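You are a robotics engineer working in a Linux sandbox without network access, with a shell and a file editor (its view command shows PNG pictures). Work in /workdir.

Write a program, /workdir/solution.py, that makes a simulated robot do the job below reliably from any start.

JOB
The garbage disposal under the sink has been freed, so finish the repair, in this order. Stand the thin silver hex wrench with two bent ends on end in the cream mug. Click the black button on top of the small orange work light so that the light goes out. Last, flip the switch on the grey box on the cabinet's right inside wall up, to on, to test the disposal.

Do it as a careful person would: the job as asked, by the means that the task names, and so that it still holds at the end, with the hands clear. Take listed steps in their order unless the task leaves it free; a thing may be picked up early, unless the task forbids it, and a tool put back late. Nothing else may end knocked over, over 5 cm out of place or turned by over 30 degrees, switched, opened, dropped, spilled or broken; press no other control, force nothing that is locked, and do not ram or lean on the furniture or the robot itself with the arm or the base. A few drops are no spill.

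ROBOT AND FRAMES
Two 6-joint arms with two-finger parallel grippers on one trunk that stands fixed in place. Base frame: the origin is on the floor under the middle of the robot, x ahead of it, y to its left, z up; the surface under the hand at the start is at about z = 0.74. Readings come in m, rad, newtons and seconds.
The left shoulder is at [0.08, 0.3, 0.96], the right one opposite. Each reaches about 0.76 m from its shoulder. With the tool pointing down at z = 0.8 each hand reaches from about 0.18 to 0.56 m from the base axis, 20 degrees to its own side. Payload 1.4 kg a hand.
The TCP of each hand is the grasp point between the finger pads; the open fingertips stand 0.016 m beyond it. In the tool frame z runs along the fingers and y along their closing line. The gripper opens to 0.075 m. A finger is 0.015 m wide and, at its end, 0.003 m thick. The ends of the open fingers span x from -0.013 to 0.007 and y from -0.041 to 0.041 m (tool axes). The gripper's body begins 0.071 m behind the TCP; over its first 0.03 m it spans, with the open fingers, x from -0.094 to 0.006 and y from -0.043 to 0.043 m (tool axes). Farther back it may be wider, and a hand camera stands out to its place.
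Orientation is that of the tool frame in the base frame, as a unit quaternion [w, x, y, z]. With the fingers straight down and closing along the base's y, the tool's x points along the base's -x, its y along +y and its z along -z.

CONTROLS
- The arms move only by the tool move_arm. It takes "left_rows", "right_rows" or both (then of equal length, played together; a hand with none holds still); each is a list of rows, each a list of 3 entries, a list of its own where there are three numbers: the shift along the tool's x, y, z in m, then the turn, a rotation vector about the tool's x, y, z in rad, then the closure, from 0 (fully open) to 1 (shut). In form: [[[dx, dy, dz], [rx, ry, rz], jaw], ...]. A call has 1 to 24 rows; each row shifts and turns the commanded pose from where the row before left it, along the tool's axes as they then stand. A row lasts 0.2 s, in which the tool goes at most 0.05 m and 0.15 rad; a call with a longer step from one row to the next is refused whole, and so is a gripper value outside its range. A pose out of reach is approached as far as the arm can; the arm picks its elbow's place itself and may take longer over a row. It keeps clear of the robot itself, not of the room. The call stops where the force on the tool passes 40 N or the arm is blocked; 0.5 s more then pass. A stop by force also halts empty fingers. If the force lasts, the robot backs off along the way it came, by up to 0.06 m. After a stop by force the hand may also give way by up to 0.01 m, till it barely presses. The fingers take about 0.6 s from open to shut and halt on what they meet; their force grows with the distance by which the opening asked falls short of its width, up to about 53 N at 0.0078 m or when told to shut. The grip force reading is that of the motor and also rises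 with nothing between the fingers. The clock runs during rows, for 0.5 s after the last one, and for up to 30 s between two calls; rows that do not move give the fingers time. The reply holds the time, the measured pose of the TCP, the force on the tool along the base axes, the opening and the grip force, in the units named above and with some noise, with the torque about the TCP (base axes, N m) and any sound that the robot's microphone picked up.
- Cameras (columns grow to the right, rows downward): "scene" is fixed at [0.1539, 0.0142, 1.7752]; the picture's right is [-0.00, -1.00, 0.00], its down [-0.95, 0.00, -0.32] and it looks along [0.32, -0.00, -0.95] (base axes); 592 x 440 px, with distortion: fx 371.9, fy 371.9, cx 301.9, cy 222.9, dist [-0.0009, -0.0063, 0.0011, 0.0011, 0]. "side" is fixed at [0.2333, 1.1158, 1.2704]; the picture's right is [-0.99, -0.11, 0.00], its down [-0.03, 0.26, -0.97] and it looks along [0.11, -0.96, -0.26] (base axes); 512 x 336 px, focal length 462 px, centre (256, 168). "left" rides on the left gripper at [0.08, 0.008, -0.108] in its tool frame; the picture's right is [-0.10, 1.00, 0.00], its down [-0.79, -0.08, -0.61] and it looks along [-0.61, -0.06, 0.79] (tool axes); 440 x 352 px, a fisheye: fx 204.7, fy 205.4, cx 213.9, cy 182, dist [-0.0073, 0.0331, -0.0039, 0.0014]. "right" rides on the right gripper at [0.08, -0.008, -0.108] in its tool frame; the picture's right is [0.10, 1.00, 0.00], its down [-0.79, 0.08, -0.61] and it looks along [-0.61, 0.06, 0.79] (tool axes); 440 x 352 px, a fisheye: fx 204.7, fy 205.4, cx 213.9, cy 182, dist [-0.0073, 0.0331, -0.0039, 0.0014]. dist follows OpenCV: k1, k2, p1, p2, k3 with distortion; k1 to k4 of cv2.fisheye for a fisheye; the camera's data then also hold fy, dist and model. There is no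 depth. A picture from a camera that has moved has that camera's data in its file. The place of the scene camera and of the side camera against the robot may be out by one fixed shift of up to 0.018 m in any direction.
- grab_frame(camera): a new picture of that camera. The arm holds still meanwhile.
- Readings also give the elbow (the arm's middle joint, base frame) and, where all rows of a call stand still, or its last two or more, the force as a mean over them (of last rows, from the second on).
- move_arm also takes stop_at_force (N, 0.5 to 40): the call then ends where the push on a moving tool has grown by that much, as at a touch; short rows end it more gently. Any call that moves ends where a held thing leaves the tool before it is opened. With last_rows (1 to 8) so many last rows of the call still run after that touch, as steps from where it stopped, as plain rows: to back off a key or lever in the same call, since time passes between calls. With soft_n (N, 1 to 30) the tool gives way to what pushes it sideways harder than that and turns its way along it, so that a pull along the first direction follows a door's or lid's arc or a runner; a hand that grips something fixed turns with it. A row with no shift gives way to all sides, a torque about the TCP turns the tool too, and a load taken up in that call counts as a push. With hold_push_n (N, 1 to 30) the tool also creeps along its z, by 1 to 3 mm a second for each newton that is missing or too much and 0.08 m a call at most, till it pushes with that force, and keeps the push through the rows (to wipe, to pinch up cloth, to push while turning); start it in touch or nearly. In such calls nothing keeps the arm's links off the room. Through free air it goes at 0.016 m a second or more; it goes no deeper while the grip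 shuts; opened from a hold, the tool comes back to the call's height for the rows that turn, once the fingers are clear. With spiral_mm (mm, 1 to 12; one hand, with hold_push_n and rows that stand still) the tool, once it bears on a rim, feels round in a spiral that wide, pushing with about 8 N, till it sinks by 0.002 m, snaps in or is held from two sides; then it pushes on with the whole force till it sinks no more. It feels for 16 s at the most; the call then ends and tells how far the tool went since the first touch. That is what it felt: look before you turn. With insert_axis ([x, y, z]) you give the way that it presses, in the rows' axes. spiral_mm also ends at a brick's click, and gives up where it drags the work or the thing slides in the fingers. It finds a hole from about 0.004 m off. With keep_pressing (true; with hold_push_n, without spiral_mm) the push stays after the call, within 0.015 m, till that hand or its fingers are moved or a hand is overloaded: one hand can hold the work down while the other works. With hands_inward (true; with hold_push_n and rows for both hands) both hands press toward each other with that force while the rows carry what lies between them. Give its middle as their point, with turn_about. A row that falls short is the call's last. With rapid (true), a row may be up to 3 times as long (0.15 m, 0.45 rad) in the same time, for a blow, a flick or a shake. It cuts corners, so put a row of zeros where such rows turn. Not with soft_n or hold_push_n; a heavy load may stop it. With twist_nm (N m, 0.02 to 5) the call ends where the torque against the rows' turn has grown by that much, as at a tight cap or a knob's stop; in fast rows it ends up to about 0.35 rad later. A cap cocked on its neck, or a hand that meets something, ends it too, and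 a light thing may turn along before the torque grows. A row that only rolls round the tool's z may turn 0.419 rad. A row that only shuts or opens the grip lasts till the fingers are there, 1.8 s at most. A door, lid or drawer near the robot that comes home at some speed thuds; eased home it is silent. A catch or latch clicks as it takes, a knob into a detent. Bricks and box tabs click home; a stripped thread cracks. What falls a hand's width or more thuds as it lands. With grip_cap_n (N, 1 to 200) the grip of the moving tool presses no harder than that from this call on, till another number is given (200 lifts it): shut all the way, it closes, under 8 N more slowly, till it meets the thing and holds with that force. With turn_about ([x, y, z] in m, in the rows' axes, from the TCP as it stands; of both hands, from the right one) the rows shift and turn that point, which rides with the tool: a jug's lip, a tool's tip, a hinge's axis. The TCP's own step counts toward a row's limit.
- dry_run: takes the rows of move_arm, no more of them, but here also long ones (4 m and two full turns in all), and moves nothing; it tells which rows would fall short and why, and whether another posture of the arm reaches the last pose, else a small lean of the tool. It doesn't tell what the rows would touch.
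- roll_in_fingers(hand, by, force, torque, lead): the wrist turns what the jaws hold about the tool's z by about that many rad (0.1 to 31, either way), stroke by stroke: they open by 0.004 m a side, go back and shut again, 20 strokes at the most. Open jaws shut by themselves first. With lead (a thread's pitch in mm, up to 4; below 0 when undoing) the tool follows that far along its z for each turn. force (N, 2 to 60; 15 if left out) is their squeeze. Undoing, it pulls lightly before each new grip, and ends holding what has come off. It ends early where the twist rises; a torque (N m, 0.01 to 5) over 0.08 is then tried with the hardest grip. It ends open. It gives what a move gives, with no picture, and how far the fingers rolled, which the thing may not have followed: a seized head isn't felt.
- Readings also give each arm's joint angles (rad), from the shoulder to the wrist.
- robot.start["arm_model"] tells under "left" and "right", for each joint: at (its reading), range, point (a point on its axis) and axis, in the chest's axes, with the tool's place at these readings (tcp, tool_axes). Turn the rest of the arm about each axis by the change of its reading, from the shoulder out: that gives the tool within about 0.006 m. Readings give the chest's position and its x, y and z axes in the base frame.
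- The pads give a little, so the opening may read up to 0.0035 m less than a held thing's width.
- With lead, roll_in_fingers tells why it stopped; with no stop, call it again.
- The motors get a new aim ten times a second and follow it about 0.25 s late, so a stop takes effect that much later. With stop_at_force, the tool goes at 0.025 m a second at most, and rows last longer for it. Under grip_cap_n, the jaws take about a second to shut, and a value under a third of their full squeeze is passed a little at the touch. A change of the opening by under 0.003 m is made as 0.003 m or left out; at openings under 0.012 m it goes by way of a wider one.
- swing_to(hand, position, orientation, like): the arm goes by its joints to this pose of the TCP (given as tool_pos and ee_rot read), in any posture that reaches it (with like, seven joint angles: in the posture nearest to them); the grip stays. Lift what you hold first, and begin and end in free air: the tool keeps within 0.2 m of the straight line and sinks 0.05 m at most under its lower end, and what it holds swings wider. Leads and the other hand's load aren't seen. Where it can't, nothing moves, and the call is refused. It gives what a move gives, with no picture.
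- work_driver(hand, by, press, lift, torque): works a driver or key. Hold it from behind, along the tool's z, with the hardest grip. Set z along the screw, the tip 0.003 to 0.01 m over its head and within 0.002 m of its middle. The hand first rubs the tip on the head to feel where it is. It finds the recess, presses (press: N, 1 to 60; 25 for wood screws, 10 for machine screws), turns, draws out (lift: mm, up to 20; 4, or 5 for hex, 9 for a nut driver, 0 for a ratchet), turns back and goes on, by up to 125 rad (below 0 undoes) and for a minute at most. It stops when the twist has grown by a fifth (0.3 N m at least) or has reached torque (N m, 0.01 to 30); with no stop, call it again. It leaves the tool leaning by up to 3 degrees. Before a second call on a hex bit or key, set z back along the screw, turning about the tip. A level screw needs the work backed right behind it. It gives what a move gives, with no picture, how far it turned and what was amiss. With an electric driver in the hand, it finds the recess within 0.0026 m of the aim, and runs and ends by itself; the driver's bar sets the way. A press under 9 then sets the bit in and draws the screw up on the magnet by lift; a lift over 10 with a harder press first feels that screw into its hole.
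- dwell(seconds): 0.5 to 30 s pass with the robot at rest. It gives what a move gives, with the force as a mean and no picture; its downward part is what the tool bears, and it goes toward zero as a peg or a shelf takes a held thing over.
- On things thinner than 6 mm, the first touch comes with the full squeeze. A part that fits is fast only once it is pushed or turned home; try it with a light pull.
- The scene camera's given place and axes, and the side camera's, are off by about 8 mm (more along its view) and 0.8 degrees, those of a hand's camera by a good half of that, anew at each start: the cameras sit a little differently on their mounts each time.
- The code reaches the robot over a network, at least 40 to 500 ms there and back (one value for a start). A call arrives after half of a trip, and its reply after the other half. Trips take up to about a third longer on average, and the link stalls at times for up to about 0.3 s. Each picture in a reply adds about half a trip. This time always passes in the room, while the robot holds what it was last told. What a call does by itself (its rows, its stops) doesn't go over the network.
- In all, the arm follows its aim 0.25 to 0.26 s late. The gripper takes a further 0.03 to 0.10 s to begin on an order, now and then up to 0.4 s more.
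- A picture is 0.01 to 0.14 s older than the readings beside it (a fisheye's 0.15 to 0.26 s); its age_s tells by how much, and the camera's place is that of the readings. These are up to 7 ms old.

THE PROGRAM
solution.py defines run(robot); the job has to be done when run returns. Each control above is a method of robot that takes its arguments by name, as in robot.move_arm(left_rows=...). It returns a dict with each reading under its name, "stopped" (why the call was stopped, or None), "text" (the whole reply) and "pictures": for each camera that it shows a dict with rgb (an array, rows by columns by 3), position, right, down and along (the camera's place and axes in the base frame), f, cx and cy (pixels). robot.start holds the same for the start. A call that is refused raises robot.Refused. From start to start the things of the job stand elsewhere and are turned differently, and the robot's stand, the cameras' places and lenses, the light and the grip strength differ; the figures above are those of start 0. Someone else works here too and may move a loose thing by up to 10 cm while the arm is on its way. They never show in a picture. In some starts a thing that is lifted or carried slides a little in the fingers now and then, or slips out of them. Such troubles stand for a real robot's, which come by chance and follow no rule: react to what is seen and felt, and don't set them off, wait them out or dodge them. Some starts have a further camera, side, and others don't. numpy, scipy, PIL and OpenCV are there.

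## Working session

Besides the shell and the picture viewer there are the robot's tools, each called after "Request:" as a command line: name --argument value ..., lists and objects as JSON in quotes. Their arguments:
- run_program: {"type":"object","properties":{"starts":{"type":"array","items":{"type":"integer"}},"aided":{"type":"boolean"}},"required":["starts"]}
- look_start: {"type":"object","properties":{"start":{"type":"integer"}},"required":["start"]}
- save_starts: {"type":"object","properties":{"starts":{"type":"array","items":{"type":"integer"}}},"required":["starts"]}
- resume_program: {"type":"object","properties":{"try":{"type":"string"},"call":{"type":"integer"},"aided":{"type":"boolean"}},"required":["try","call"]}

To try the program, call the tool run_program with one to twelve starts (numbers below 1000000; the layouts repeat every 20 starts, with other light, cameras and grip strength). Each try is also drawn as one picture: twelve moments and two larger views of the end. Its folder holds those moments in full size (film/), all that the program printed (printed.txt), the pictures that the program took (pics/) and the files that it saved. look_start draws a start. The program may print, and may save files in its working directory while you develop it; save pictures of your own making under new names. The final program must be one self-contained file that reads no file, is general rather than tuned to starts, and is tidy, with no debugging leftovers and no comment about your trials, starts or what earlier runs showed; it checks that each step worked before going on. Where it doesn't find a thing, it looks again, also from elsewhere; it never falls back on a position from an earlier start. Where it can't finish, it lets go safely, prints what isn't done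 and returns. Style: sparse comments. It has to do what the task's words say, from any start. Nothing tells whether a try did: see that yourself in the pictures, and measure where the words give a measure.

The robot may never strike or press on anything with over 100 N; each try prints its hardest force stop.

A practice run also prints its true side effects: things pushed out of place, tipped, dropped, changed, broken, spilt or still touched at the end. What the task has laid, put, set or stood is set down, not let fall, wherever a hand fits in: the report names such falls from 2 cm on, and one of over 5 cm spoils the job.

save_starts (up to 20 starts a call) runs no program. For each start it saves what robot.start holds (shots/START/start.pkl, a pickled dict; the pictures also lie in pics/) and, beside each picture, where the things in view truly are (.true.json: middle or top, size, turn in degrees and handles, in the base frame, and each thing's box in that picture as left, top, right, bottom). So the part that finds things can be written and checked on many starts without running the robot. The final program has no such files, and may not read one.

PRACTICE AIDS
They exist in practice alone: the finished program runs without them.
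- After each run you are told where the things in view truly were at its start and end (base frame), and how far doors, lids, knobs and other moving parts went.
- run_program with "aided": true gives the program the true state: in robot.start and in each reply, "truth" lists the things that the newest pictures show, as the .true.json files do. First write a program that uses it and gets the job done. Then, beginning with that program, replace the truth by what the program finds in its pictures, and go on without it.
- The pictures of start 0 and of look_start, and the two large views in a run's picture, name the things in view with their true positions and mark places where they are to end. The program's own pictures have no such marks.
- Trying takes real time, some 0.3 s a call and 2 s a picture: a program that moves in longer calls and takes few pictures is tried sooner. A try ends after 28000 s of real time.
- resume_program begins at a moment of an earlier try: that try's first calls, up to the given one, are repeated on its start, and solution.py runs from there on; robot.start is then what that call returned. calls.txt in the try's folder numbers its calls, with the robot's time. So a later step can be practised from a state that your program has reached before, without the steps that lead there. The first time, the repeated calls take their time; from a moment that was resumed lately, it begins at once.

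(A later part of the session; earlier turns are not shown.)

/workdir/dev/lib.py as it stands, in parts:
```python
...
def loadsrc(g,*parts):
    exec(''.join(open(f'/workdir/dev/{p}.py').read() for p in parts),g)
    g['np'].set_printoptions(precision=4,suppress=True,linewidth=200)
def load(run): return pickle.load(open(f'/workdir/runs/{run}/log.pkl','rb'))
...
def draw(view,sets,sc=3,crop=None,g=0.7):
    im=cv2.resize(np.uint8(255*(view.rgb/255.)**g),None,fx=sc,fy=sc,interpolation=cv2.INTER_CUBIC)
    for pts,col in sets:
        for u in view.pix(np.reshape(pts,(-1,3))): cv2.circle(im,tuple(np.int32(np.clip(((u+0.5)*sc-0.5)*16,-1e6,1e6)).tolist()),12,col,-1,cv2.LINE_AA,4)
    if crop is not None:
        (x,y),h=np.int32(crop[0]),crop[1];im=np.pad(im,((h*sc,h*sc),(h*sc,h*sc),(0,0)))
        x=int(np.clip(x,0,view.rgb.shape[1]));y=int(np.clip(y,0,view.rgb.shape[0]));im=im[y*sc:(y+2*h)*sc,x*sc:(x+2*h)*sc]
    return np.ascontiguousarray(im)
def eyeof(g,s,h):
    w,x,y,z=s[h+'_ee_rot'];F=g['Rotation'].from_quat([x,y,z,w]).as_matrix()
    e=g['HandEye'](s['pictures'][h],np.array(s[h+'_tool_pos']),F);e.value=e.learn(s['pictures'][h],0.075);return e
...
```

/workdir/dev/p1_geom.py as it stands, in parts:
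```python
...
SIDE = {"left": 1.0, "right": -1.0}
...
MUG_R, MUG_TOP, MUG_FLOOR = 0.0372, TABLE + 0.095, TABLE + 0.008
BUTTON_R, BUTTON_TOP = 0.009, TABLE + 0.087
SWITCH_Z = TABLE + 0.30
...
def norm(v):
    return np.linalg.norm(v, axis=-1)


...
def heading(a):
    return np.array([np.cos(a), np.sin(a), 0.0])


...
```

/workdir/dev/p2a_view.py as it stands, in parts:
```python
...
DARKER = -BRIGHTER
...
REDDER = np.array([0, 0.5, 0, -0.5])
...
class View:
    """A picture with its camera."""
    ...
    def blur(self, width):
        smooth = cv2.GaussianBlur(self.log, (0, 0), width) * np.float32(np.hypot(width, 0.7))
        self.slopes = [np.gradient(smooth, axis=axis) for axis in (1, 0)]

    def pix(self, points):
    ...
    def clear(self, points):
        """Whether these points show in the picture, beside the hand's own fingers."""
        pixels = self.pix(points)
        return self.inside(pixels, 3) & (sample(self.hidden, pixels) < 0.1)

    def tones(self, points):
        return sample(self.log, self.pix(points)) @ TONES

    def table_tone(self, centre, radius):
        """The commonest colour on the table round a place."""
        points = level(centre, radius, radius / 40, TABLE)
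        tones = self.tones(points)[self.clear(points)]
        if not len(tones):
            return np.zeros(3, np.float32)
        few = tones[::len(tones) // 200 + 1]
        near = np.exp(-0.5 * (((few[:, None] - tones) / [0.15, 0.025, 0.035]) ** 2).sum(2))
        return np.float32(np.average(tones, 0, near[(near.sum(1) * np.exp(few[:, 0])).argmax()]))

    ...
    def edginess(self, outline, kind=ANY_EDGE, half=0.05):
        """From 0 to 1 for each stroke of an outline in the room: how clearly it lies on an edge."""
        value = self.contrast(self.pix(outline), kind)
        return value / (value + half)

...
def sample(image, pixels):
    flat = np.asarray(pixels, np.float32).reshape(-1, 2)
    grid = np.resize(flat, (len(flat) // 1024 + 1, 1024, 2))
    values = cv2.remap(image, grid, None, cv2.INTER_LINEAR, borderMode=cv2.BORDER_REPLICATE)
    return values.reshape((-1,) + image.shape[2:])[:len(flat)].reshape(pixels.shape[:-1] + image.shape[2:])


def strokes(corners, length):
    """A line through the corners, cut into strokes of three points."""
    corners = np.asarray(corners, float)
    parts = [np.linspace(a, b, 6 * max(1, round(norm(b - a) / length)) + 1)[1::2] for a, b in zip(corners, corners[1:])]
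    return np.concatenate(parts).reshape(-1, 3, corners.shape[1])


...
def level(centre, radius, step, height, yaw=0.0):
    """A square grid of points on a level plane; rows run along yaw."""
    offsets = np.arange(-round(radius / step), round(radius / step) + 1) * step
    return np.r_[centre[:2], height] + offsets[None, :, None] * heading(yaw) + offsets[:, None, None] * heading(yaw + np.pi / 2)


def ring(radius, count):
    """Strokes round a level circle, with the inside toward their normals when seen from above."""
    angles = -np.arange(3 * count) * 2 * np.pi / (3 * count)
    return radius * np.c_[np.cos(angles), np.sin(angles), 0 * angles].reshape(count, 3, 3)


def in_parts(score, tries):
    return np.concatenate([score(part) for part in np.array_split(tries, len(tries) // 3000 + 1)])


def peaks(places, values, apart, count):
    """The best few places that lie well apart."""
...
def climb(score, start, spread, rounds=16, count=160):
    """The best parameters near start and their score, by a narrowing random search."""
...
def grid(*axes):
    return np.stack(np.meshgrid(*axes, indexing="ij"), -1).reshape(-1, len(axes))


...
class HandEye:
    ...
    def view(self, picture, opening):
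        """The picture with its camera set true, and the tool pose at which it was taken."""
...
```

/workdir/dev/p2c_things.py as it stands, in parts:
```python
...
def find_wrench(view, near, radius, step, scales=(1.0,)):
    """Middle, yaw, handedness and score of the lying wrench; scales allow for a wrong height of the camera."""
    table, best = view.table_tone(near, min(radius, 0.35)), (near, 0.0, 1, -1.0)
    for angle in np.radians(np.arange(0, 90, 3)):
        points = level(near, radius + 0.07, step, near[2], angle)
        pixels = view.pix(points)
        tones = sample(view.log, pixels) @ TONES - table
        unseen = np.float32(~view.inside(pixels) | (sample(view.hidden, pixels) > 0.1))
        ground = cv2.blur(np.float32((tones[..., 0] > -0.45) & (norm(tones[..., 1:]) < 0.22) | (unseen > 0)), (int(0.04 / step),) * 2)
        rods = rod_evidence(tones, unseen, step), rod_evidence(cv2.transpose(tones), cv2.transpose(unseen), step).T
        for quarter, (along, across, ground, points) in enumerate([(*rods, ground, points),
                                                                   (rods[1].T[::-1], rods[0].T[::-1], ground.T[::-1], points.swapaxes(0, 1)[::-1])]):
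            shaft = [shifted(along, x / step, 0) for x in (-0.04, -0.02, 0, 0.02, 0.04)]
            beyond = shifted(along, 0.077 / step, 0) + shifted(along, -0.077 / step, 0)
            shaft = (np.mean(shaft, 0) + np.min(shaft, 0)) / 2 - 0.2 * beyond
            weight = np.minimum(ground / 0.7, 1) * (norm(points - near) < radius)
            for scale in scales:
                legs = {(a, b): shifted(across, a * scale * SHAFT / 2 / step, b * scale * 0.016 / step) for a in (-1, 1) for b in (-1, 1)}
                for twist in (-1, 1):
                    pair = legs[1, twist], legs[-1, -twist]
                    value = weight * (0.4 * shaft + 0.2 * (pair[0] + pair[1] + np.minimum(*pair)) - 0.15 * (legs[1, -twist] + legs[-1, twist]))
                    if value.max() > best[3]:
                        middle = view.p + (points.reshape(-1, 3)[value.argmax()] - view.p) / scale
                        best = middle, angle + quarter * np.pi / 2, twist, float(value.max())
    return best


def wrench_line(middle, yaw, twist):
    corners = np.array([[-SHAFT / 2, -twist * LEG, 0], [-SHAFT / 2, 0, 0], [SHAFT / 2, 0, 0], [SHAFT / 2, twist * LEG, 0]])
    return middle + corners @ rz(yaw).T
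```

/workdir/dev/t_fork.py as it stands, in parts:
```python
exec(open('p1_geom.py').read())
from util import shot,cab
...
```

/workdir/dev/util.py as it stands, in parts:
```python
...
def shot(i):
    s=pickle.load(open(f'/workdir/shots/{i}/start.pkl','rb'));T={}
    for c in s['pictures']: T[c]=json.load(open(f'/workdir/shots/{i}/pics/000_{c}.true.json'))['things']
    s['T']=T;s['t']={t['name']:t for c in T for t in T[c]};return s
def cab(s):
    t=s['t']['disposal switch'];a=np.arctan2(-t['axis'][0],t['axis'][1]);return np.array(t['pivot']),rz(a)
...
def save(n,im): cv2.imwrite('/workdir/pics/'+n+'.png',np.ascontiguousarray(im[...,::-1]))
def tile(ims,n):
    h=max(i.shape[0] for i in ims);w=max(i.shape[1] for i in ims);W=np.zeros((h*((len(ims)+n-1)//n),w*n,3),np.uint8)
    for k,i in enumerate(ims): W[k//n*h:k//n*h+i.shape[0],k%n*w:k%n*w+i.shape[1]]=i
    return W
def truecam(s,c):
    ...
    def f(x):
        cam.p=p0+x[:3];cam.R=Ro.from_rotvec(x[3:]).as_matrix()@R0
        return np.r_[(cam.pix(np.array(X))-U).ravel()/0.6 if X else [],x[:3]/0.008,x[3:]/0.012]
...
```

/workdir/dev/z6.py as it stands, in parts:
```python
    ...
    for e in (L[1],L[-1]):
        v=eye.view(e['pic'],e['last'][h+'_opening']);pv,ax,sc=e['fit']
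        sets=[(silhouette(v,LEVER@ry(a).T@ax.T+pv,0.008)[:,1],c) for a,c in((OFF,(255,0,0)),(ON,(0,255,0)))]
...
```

View /workdir/pics/o.png

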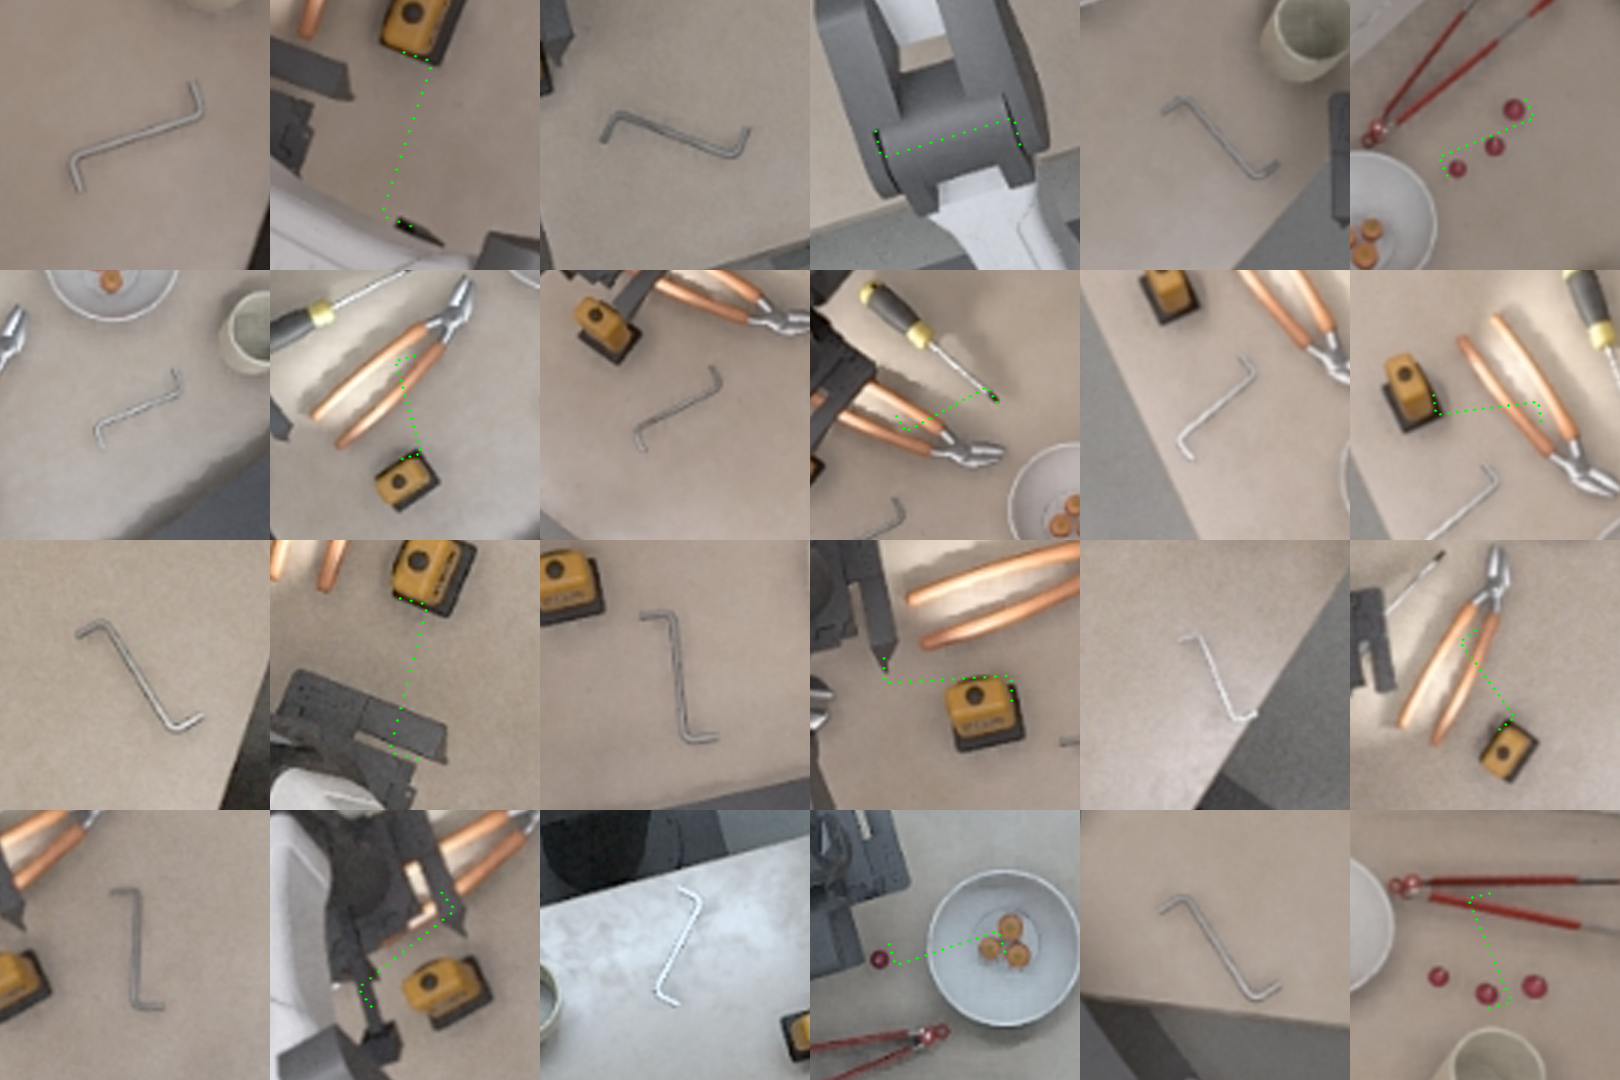

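```bash
cd /workdir/dev && export OMP_NUM_THREADS=1 OPENBLAS_NUM_THREADS=1 && python - <<'EOF'
s=open('p2c_things.py').read()
s=s.replace('''            shaft = (np.mean(shaft, 0) + np.min(shaft, 0)) / 2 - 0.2 * beyond
            weight = np.minimum(ground / 0.7, 1) * (norm(points - near) < radius)
''','''            shaft = np.maximum((np.mean(shaft, 0) + np.min(shaft, 0)) / 2 - 0.2 * beyond, 0)
            shaft *= np.minimum(ground / 0.7, 1) * (norm(points - near) < radius)
''')
s=s.replace('''value = weight * (0.4 * shaft + 0.2 * (pair[0] + pair[1] + np.minimum(*pair)) - 0.15 * (legs[1, -twist] + legs[-1, twist]))''','''value = shaft * ((pair[0] + pair[1] + np.minimum(*pair)) / 3 - 0.2 * (legs[1, -twist] + legs[-1, twist]))''')
s=s.replace("twist, float(value.max())\n    return best","twist, float(value.max())\n    return best[:3] + (np.sqrt(best[3]),)").replace("1, -1.0)","1, 0.0)")
s+='''

def find_round(view, near, radius, step, depth, look_of, outline, kind):
    """Middle and score of a level circle within radius of near, at a height that may be off by depth."""
    table = view.table_tone(near, min(radius + 0.05, 0.35))

    def score(places):
        strength = view.edginess(places[:, None, None] + outline, kind, 0.04)
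        shown = view.clear(places[:, None] + outline[:, 1])
        return np.sqrt(np.where(shown, strength, 0.2).mean(1) * look_of(view, places, table))

    places = level(near, radius, step, near[2]).reshape(-1, 3)
    places = places[norm(places - near) < radius]
    sight = (near - view.p) / (view.p[2] - near[2])
    fits = []
    for start in peaks(places, in_parts(lambda part: look_of(view, part, table), places), 0.03, 5):
        span = np.arange(-3, 4) * step * 0.7
        tries = start + grid(span, span, np.linspace(-depth, depth, 5)) @ [[1, 0, 0], [0, 1, 0], sight]
        fits.append(climb(lambda x: score(x) - 0.01 * ((x[:, 2] - near[2]) / depth) ** 2,
                          tries[score(tries).argmax()], [step / 2, step / 2, depth / 4], 6, 60))
    return max(fits, key=lambda fit: fit[1])


def ramp(value, low, high):
    return np.clip((value - low) / (high - low), 0, 1)


def share(view, points, test, table, unseen=0.5):
    """How far the colours at these points (..., point, xyz) pass a test."""
    return np.where(view.clear(points), test(*np.moveaxis(view.tones(points) - table, -1, 0)), unseen).mean(-1)


def mug_look(view, places, table):
    def cream(bright, red, yellow):
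        return ramp(-red, 0.02, 0.06) * ramp(-red, 0.25, 0.18) * ramp(yellow - 0.6 * red, -0.02, 0.03) * ramp(yellow, 0.35, 0.25) * ramp(bright, -1.3, -1.0)

    def not_cream(*tone):
        return 1 - cream(*tone)

    places = places[:, None]
    within = np.vstack([ring(r, 3).reshape(-1, 3) for r in (0.02, 0.033)])
    return share(view, places + within, cream, table, 0.4) * (0.3 + 0.7 * share(view, places + ring(0.052, 4).reshape(-1, 3), not_cream, table))


def find_mug(view, near, radius, step, depth):
    """The middle of the mug's rim, and a score."""
    return find_round(view, np.r_[near[:2], MUG_TOP], radius, step, depth, mug_look, ring(MUG_R - 0.002, 20), DARKER)


def button_look(view, places, table):
    def orange(bright, red, yellow):
        return ramp(yellow, 0.25, 0.5) * ramp(red, 0.0, 0.08) * ramp(red - yellow, 0.0, -0.2)

    def dark(bright, red, yellow):
        return ramp(-bright, 0.25, 0.6) * ramp(yellow, 0.8, 0.4)

    places = places[:, None]
    return share(view, places + ring(0.0125, 4).reshape(-1, 3), orange, table) * share(view, places + ring(0.003, 1)[0], dark, table, 0.2)


def find_button(view, near, radius, step, depth):
    """The middle of the top of the work light's button, and a score."""
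    return find_round(view, np.r_[near[:2], BUTTON_TOP], radius, step, depth, button_look, ring(BUTTON_R, 12), -REDDER)
'''
open('p2c_things.py','w').write(s)
s=open('p1_geom.py').read().replace("BUTTON_R, BUTTON_TOP = 0.009","BUTTON_R, BUTTON_TOP = 0.008");open('p1_geom.py','w').write(s)
EOF
cat > t_mug.py <<'EOF'
from lib import *
loadsrc(globals(),'p1_geom','p2a_view','p2c_things')
for i in range(60):
    s=shot(i);v=View(s['pictures']['scene']);c=truecam(s,'scene');v.p,v.frame=c.p,c.R;t0=time.time()
    if sys.argv[1]=='mug':
        m=s['t']['mug'];g=np.r_[m['centre'][:2],MUG_TOP]-0.019*heading(np.radians(m['yaw']));f=lambda:find_mug(v,np.array([0.4,0,0]),0.5,0.005,0.004)
    else:
        g=np.array(s['t']['work light button']['handles'][0]);f=lambda:find_button(v,np.array([0.4,0,0]),0.55,0.003,0.004)
    p,val=f();t1=time.time()-t0;e=norm(p-g)
    M=np.zeros_like(v.hidden);cv2.circle(M,np.int32(v.pix(g)).tolist(),int(0.07*v.focal[0]),1,-1);v.log=np.where(M[...,None]>0,np.median(v.log[M>0],0)*0+sample(v.log,v.pix(np.array([s['t']['offset hex wrench']['centre']])+[0.02,0.02,0]))[0],v.log);v.blur(0.7)
    o=f()
    print(i,'' if e<0.008 else 'MISS',round(e*1000),round(val,2),round(o[1],2),end=' | ')
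print(t1)
EOF
python t_mug.py mug > /tmp/a & python t_mug.py b >/tmp/b; wait; cat /tmp/a /tmp/b
```

```text
0  1 0.59 0.26 | 1  3 0.55 0.29 | 2 MISS 225 0.28 0.28 | 3  1 0.51 0.25 | 4  2 0.62 0.23 | 5  2 0.67 0.28 | 6  6 0.57 0.24 | 7  3 0.61 0.24 | 8  3 0.65 0.25 | 9  4 0.49 0.26 | 10  4 0.55 0.24 | 11  5 0.6 0.26 | 12  5 0.58 0.3 | 13  5 0.55 0.26 | 14  3 0.51 0.24 | 15  2 0.6 0.22 | 16  4 0.37 0.22 | 17  4 0.53 0.26 | 18  1 0.6 0.24 | 19  2 0.65 0.29 | 20  5 0.57 0.24 | 21  0 0.54 0.24 | 22  2 0.59 0.25 | 23  4 0.6 0.25 | 24  4 0.64 0.24 | 25  5 0.56 0.24 | 26  3 0.59 0.26 | 27  6 0.63 0.27 | 28  2 0.57 0.27 | 29  3 0.52 0.3 | 30  6 0.36 0.28 | 31  1 0.68 0.26 | 32  3 0.49 0.26 | 33  0 0.55 0.3 | 34  4 0.5 0.33 | 35  3 0.54 0.28 | 36  3 0.47 0.26 | 37  4 0.52 0.26 | 38  3 0.41 0.25 | 39  2 0.67 0.25 | 40  2 0.62 0.28 | 41 MISS 187 0.25 0.25 | 42  1 0.5 0.29 | 43  3 0.64 0.27 | 44  2 0.61 0.26 | 45  4 0.59 0.26 | 46  3 0.56 0.28 | 47  4 0.61 0.29 | 48  6 0.55 0.25 | 49 MISS 9 0.51 0.26 | 50 MISS 417 0.26 0.26 | 51  3 0.54 0.31 | 52  4 0.52 0.34 | 53  1 0.48 0.25 | 54  3 0.57 0.25 | 55  1 0.63 0.27 | 56 MISS 587 0.12 0.18 | 57  2 0.58 0.27 | 58  2 0.57 0.28 | 59  5 0.5 0.21 | 0.4420585632324219
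0  2 0.69 0.36 | 1  3 0.76 0.4 | 2  3 0.71 0.46 | 3  3 0.77 0.37 | 4  3 0.7 0.32 | 5 MISS 25 0.5 0.38 | 6  5 0.64 0.31 | 7  3 0.74 0.29 | 8  3 0.63 0.34 | 9  5 0.69 0.38 | 10  6 0.66 0.47 | 11  4 0.76 0.39 | 12  4 0.77 0.3 | 13  2 0.75 0.35 | 14  2 0.7 0.4 | 15  6 0.4 0.3 | 16  6 0.7 0.32 | 17  5 0.66 0.35 | 18  3 0.77 0.36 | 19  2 0.67 0.31 | 20  4 0.69 0.4 | 21  3 0.7 0.32 | 22  3 0.76 0.37 | 23  3 0.52 0.3 | 24  5 0.62 0.3 | 25 MISS 328 0.39 0.39 | 26  5 0.57 0.26 | 27  3 0.45 0.35 | 28  4 0.79 0.41 | 29  4 0.69 0.41 | 30  3 0.64 0.39 | 31  3 0.76 0.38 | 32  5 0.7 0.36 | 33  3 0.75 0.42 | 34  3 0.75 0.4 | 35  6 0.48 0.41 | 36  5 0.46 0.37 | 37  3 0.72 0.47 | 38  4 0.73 0.43 | 39  3 0.73 0.37 | 40  4 0.77 0.39 | 41  6 0.69 0.5 | 42  3 0.69 0.46 | 43 MISS 9 0.57 0.43 | 44  2 0.67 0.29 | 45 MISS 756 0.41 0.41 | 46  3 0.73 0.33 | 47  7 0.4 0.25 | 48  3 0.67 0.4 | 49  3 0.5 0.33 | 50  5 0.72 0.35 | 51  4 0.79 0.41 | 52  5 0.71 0.32 | 53  6 0.56 0.33 | 54  2 0.73 0.35 | 55  6 0.36 0.34 | 56  5 0.46 0.31 | 57  6 0.54 0.4 | 58  6 0.7 0.38 | 59  6 0.55 0.27 | 0.6608185768127441
```

```bash
cd /workdir/dev && export OMP_NUM_THREADS=1 OPENBLAS_NUM_THREADS=1 && cat > t_tone.py <<'EOF'
from lib import *
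loadsrc(globals(),'p1_geom','p2a_view','p2c_things')
np.set_printoptions(precision=2)
R=[]
for i in range(60):
    s=shot(i);v=View(s['pictures']['scene']);c=truecam(s,'scene');v.p,v.frame=c.p,c.R
    m=s['t']['mug'];g=np.r_[m['centre'][:2],MUG_TOP]-0.019*heading(np.radians(m['yaw']));b=np.array(s['t']['work light button']['handles'][0])
    T=v.table_tone(np.array([.4,0,0]),0.35);pv,ax=cab(s)
    f=lambda P:np.median(v.tones(P.reshape(-1,3)),0)-T
    r=[T,f(pv+np.array([[-.05,.3,-.3],[-.0,.25,-.3],[-.1,0.05,-.3]])@ax.T),f(g+ring(.02,4)),f(g+ring(.036,8)),f(g+ring(.055,8)),f(b+ring(.002,2)),f(b+ring(.0125,4))];R.append(r)
    if i in(41,50,56,30,16,38,52,36,0): print(i,*r)
R=np.array(R)
for p in (3,20,50,80,97): print(p,*np.percentile(R,p,0))
EOF
python t_tone.py
```

```text
0 [4.97 0.13 0.17] [ 0.02 -0.    0.01] [-0.17 -0.04  0.01] [ 0.08 -0.05 -0.01] [-0.05  0.01  0.  ] [-1.26  0.06  0.04] [-0.44  0.25  0.73]
16 [4.87 0.08 0.12] [-0.12  0.01  0.02] [-0.38 -0.03  0.04] [-0.04 -0.04  0.01] [-0.5  -0.   -0.01] [-1.09  0.02  0.01] [-0.23  0.2   0.47]
30 [5.07 0.12 0.16] [-0.09  0.01  0.04] [-0.39 -0.04  0.02] [ 0.01 -0.04 -0.  ] [-0.18 -0.02 -0.06] [-1.1   0.08  0.09] [-0.25  0.23  0.57]
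36 [5.06 0.12 0.16] [-0.1   0.01  0.03] [-0.47 -0.03  0.03] [ 0.04 -0.04 -0.  ] [-0.2  -0.01 -0.03] [-1.2   0.19  0.35] [-0.29  0.22  0.59]
38 [ 4.99 -0.02  0.01] [-0.06  0.01  0.03] [-0.38 -0.05 -0.05] [-0.03 -0.03  0.01] [ 0.16 -0.03 -0.06] [-1.03  0.02  0.02] [-0.16  0.22  0.55]
41 [4.9  0.1  0.16] [-0.27  0.01  0.03] [-1.01 -0.02  0.09] [-0.11 -0.03  0.01] [-0.4   0.    0.01] [-0.98 -0.03 -0.09] [-0.21  0.22  0.53]
50 [5.02 0.11 0.13] [-0.16  0.01  0.04] [-0.6  -0.04 -0.03] [-0.03 -0.03 -0.01] [-0.28 -0.04 -0.07] [-1.04  0.04  0.03] [-0.36  0.23  0.6 ]
52 [4.99 0.3  0.36] [-0.04 -0.    0.01] [-0.15 -0.04  0.01] [ 0.12 -0.05 -0.01] [-0.02  0.    0.01] [-1.1   0.02 -0.05] [-0.38  0.25  0.66]
56 [4.81 0.01 0.01] [0.12 0.1  0.14] [-0.3   0.07  0.19] [0.14 0.06 0.14] [-0.48  0.06  0.09] [-0.94  0.19  0.24] [0.01 0.28 0.55]
3 [4.79 0.04 0.07] [-0.93 -0.08 -0.16] [-0.62 -0.05 -0.03] [-0.23 -0.05 -0.02] [-0.42 -0.03 -0.06] [-1.47 -0.07 -0.13] [-0.78  0.11  0.29]
20 [4.88 0.09 0.13] [-0.22 -0.01 -0.  ] [-0.45 -0.04  0.01] [-0.05 -0.05 -0.01] [-0.2  -0.   -0.01] [-1.23 -0.02 -0.05] [-0.38  0.22  0.56]
50 [4.94 0.11 0.16] [-0.03  0.    0.01] [-0.3  -0.04  0.02] [ 0.01 -0.04 -0.  ] [-0.13  0.    0.  ] [-1.11  0.04  0.03] [-0.29  0.23  0.64]
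80 [4.98 0.13 0.18] [0.01 0.01 0.02] [-0.2  -0.04  0.02] [ 0.08 -0.04  0.01] [-0.06  0.01  0.02] [-1.04  0.1   0.16] [-0.23  0.25  0.68]
97 [5.06 0.15 0.21] [0.04 0.01 0.04] [-0.14 -0.03  0.05] [ 0.12 -0.03  0.02] [-0.    0.02  0.03] [-0.99  0.2   0.36] [-0.16  0.26  0.72]
```

```bash
cd /workdir/dev && export OMP_NUM_THREADS=1 OPENBLAS_NUM_THREADS=1 && python - <<'EOF'
s=open('p2a_view.py').read()
s=s.replace('''        return np.float32(np.average(tones, 0, near[(near.sum(1) * np.exp(few[:, 0])).argmax()]))''','''        warm = np.exp(12 * np.minimum(few[:, 1] + few[:, 2] - np.percentile(few[:, 1] + few[:, 2], 75), 0))
        return np.float32(np.average(tones, 0, near[(near.sum(1) * warm).argmax()]))''').replace("The commonest colour on","The commonest warm colour on")
open('p2a_view.py','w').write(s)
s=open('p2c_things.py').read()
a=s.index('def mug_look');b=s.index('def find_mug')
s=s[:a]+'''def mug_look(view, places, table):
    def cream(bright, red, yellow):
        green = 0.57 * yellow - 0.82 * red
        return ramp(green, 0.0, 0.03) * ramp(green, 0.16, 0.1) * ramp(yellow, -0.13, -0.07) * ramp(bright, -1.4, -1.1)

    def other(*tone):
        return 1 - cream(*tone)

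    def pale(bright, red, yellow):
        return ramp(bright, -0.6, -0.3)

    within, rim, outside = (places[:, None] + ring(r, 4).reshape(-1, 3) for r in (0.026, MUG_R, 0.052))
    return (share(view, within, cream, table) * share(view, rim, pale, table, 0.8)
            * (0.3 + 0.7 * share(view, outside, other, table)))


'''+s[b:]
s=s.replace("places), 0.03, 5)","places), 0.02, 8)")
s=s.replace("ramp(yellow, 0.25, 0.5) * ramp(red, 0.0, 0.08) * ramp(red - yellow, 0.0, -0.2)","ramp(yellow, 0.2, 0.45) * ramp(red, 0.03, 0.12) * ramp(yellow - red, 0.08, 0.22) * ramp(bright, -1.0, -0.7)")
s=s.replace("ramp(-bright, 0.25, 0.6) * ramp(yellow, 0.8, 0.4)","ramp(-bright, 0.5, 0.9) * ramp(yellow, 0.7, 0.35)")
s=s.replace('''    return share(view, places + ring(0.0125, 4).reshape(-1, 3), orange, table) * share''','''    return share(view, places + ring(0.0125, 4).reshape(-1, 3), orange, table) ** 2 * share''')
open('p2c_things.py','w').write(s)
EOF
python t_mug.py mug > /tmp/a & python t_mug.py b >/tmp/b; wait; cat /tmp/a /tmp/b
```

```text
0  1 0.8 0.33 | 1  4 0.79 0.35 | 2 MISS 22 0.39 0.36 | 3  2 0.77 0.3 | 4  3 0.71 0.39 | 5  1 0.77 0.33 | 6  5 0.79 0.56 | 7  1 0.74 0.37 | 8  2 0.71 0.38 | 9  1 0.63 0.42 | 10  2 0.86 0.4 | 11  3 0.79 0.42 | 12  2 0.76 0.38 | 13  2 0.67 0.37 | 14  1 0.77 0.56 | 15  2 0.78 0.27 | 16  3 0.8 0.32 | 17  4 0.81 0.37 | 18  1 0.8 0.36 | 19  2 0.72 0.4 | 20  4 0.82 0.36 | 21  3 0.76 0.48 | 22  2 0.69 0.37 | 23  3 0.82 0.48 | 24  1 0.82 0.44 | 25  2 0.81 0.36 | 26  2 0.85 0.39 | 27  5 0.85 0.46 | 28  2 0.86 0.33 | 29  3 0.59 0.41 | 30  3 0.76 0.37 | 31  2 0.79 0.37 | 32  2 0.82 0.37 | 33  1 0.74 0.37 | 34  1 0.78 0.34 | 35  1 0.79 0.26 | 36  2 0.85 0.37 | 37  3 0.8 0.38 | 38  3 0.69 0.37 | 39  2 0.75 0.36 | 40  4 0.78 0.35 | 41  5 0.76 0.35 | 42  3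 0.67 0.38 | 43  1 0.83 0.37 | 44  3 0.74 0.58 | 45  2 0.82 0.33 | 46  3 0.86 0.38 | 47  3 0.83 0.34 | 48  4 0.85 0.37 | 49 MISS 8 0.7 0.61 | 50  4 0.7 0.41 | 51  1 0.84 0.37 | 52  1 0.78 0.4 | 53  2 0.79 0.35 | 54  1 0.75 0.37 | 55  3 0.82 0.37 | 56  4 0.75 0.36 | 57  4 0.81 0.35 | 58  3 0.82 0.4 | 59  3 0.72 0.63 | 0.5731382369995117
0  3 0.67 0.1 | 1  2 0.76 0.22 | 2  3 0.71 0.1 | 3  3 0.77 0.1 | 4  2 0.69 0.11 | 5 MISS 26 0.26 0.1 | 6  4 0.61 0.08 | 7  2 0.74 0.1 | 8  2 0.59 0.1 | 9  4 0.63 0.1 | 10  5 0.59 0.21 | 11  3 0.75 0.1 | 12  4 0.77 0.13 | 13  3 0.74 0.15 | 14  1 0.69 0.1 | 15  2 0.28 0.05 | 16  5 0.64 0.1 | 17  2 0.65 0.1 | 18  4 0.76 0.16 | 19  2 0.66 0.1 | 20  4 0.67 0.1 | 21  3 0.69 0.1 | 22  3 0.76 0.16 | 23  4 0.44 0.07 | 24  4 0.54 0.1 | 25 MISS 726 0.11 0.11 | 26  4 0.53 0.05 | 27  2 0.39 0.1 | 28  4 0.78 0.16 | 29  3 0.67 0.1 | 30  3 0.62 0.11 | 31  3 0.75 0.1 | 32  4 0.63 0.15 | 33  2 0.74 0.16 | 34  3 0.74 0.23 | 35  4 0.46 0.17 | 36  4 0.42 0.1 | 37  2 0.71 0.17 | 38  3 0.72 0.1 | 39  3 0.71 0.1 | 40  4 0.76 0.17 | 41  3 0.68 0.19 | 42  3 0.67 0.17 | 43  4 0.51 0.14 | 44  2 0.65 0.1 | 45 MISS 709 0.1 0.1 | 46  3 0.73 0.1 | 47  6 0.34 0.1 | 48  2 0.65 0.1 | 49  2 0.43 0.1 | 50  5 0.72 0.22 | 51  3 0.79 0.22 | 52  2 0.65 0.1 | 53  5 0.5 0.09 | 54  2 0.71 0.1 | 55  4 0.3 0.14 | 56  4 0.43 0.13 | 57  4 0.53 0.1 | 58  3 0.68 0.1 | 59  4 0.51 0.1 | 0.6553058624267578
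```

```bash
cd /workdir/dev && export OMP_NUM_THREADS=1 OPENBLAS_NUM_THREADS=1 && cat > t_hand.py <<'EOF'
from lib import *
loadsrc(globals(),'p1_geom','p2a_view','p2c_things')
ims=[]
n=int(sys.argv[1]);s=shot(n);eyes={h:eyeof(globals(),s,h) for h in SIDE}
for e in load('005_start%d'%n):
    h,tag,T=e['cam'],e['tag'],e['T']
    if h not in SIDE or not re.match('pick|over2|half|in$|button|pressed|gripped|lifted|out',tag): continue
    v=eyes[h].view(e['pic'],e['last'][h+'_opening']);t0=time.time()
    if tag.startswith('pick'):
        g=np.array(T['offset hex wrench']['centre']);m,y,tw,val=find_wrench(v,g+[0.02,-0.03,0],0.12 if tag=='pick100' else 0.05,0.0015,np.arange(0.88,1.13,0.03));pts=strokes(wrench_line(m,y,tw),0.02)
    elif tag[0] in 'bp':
        g=np.array(T['work light button']['handles'][0]);m,val=find_button(v,g+[0.02,-0.03,0],0.12,0.003,0.02);pts=m+ring(BUTTON_R,4)
    else:
        t=T['mug'];g=np.r_[t['centre'][:2],MUG_TOP]-0.019*heading(np.radians(t['yaw']));m,val=find_mug(v,g+[0.02,-0.03,0],0.12,0.005,0.02);pts=m+ring(MUG_R,8)
    im=draw(v,[(pts,(0,255,0))],1);cv2.putText(im,'%s %.2f %s %.1fs'%(tag,val,((m-g)*1000).round(),time.time()-t0),(5,345),0,.5,(255,255,0));ims.append(im[:,20:420])
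save('o%d'%n,tile(ims,4))
EOF
python t_hand.py 0 & python t_hand.py 13; wait
```

```text
(no output)
```

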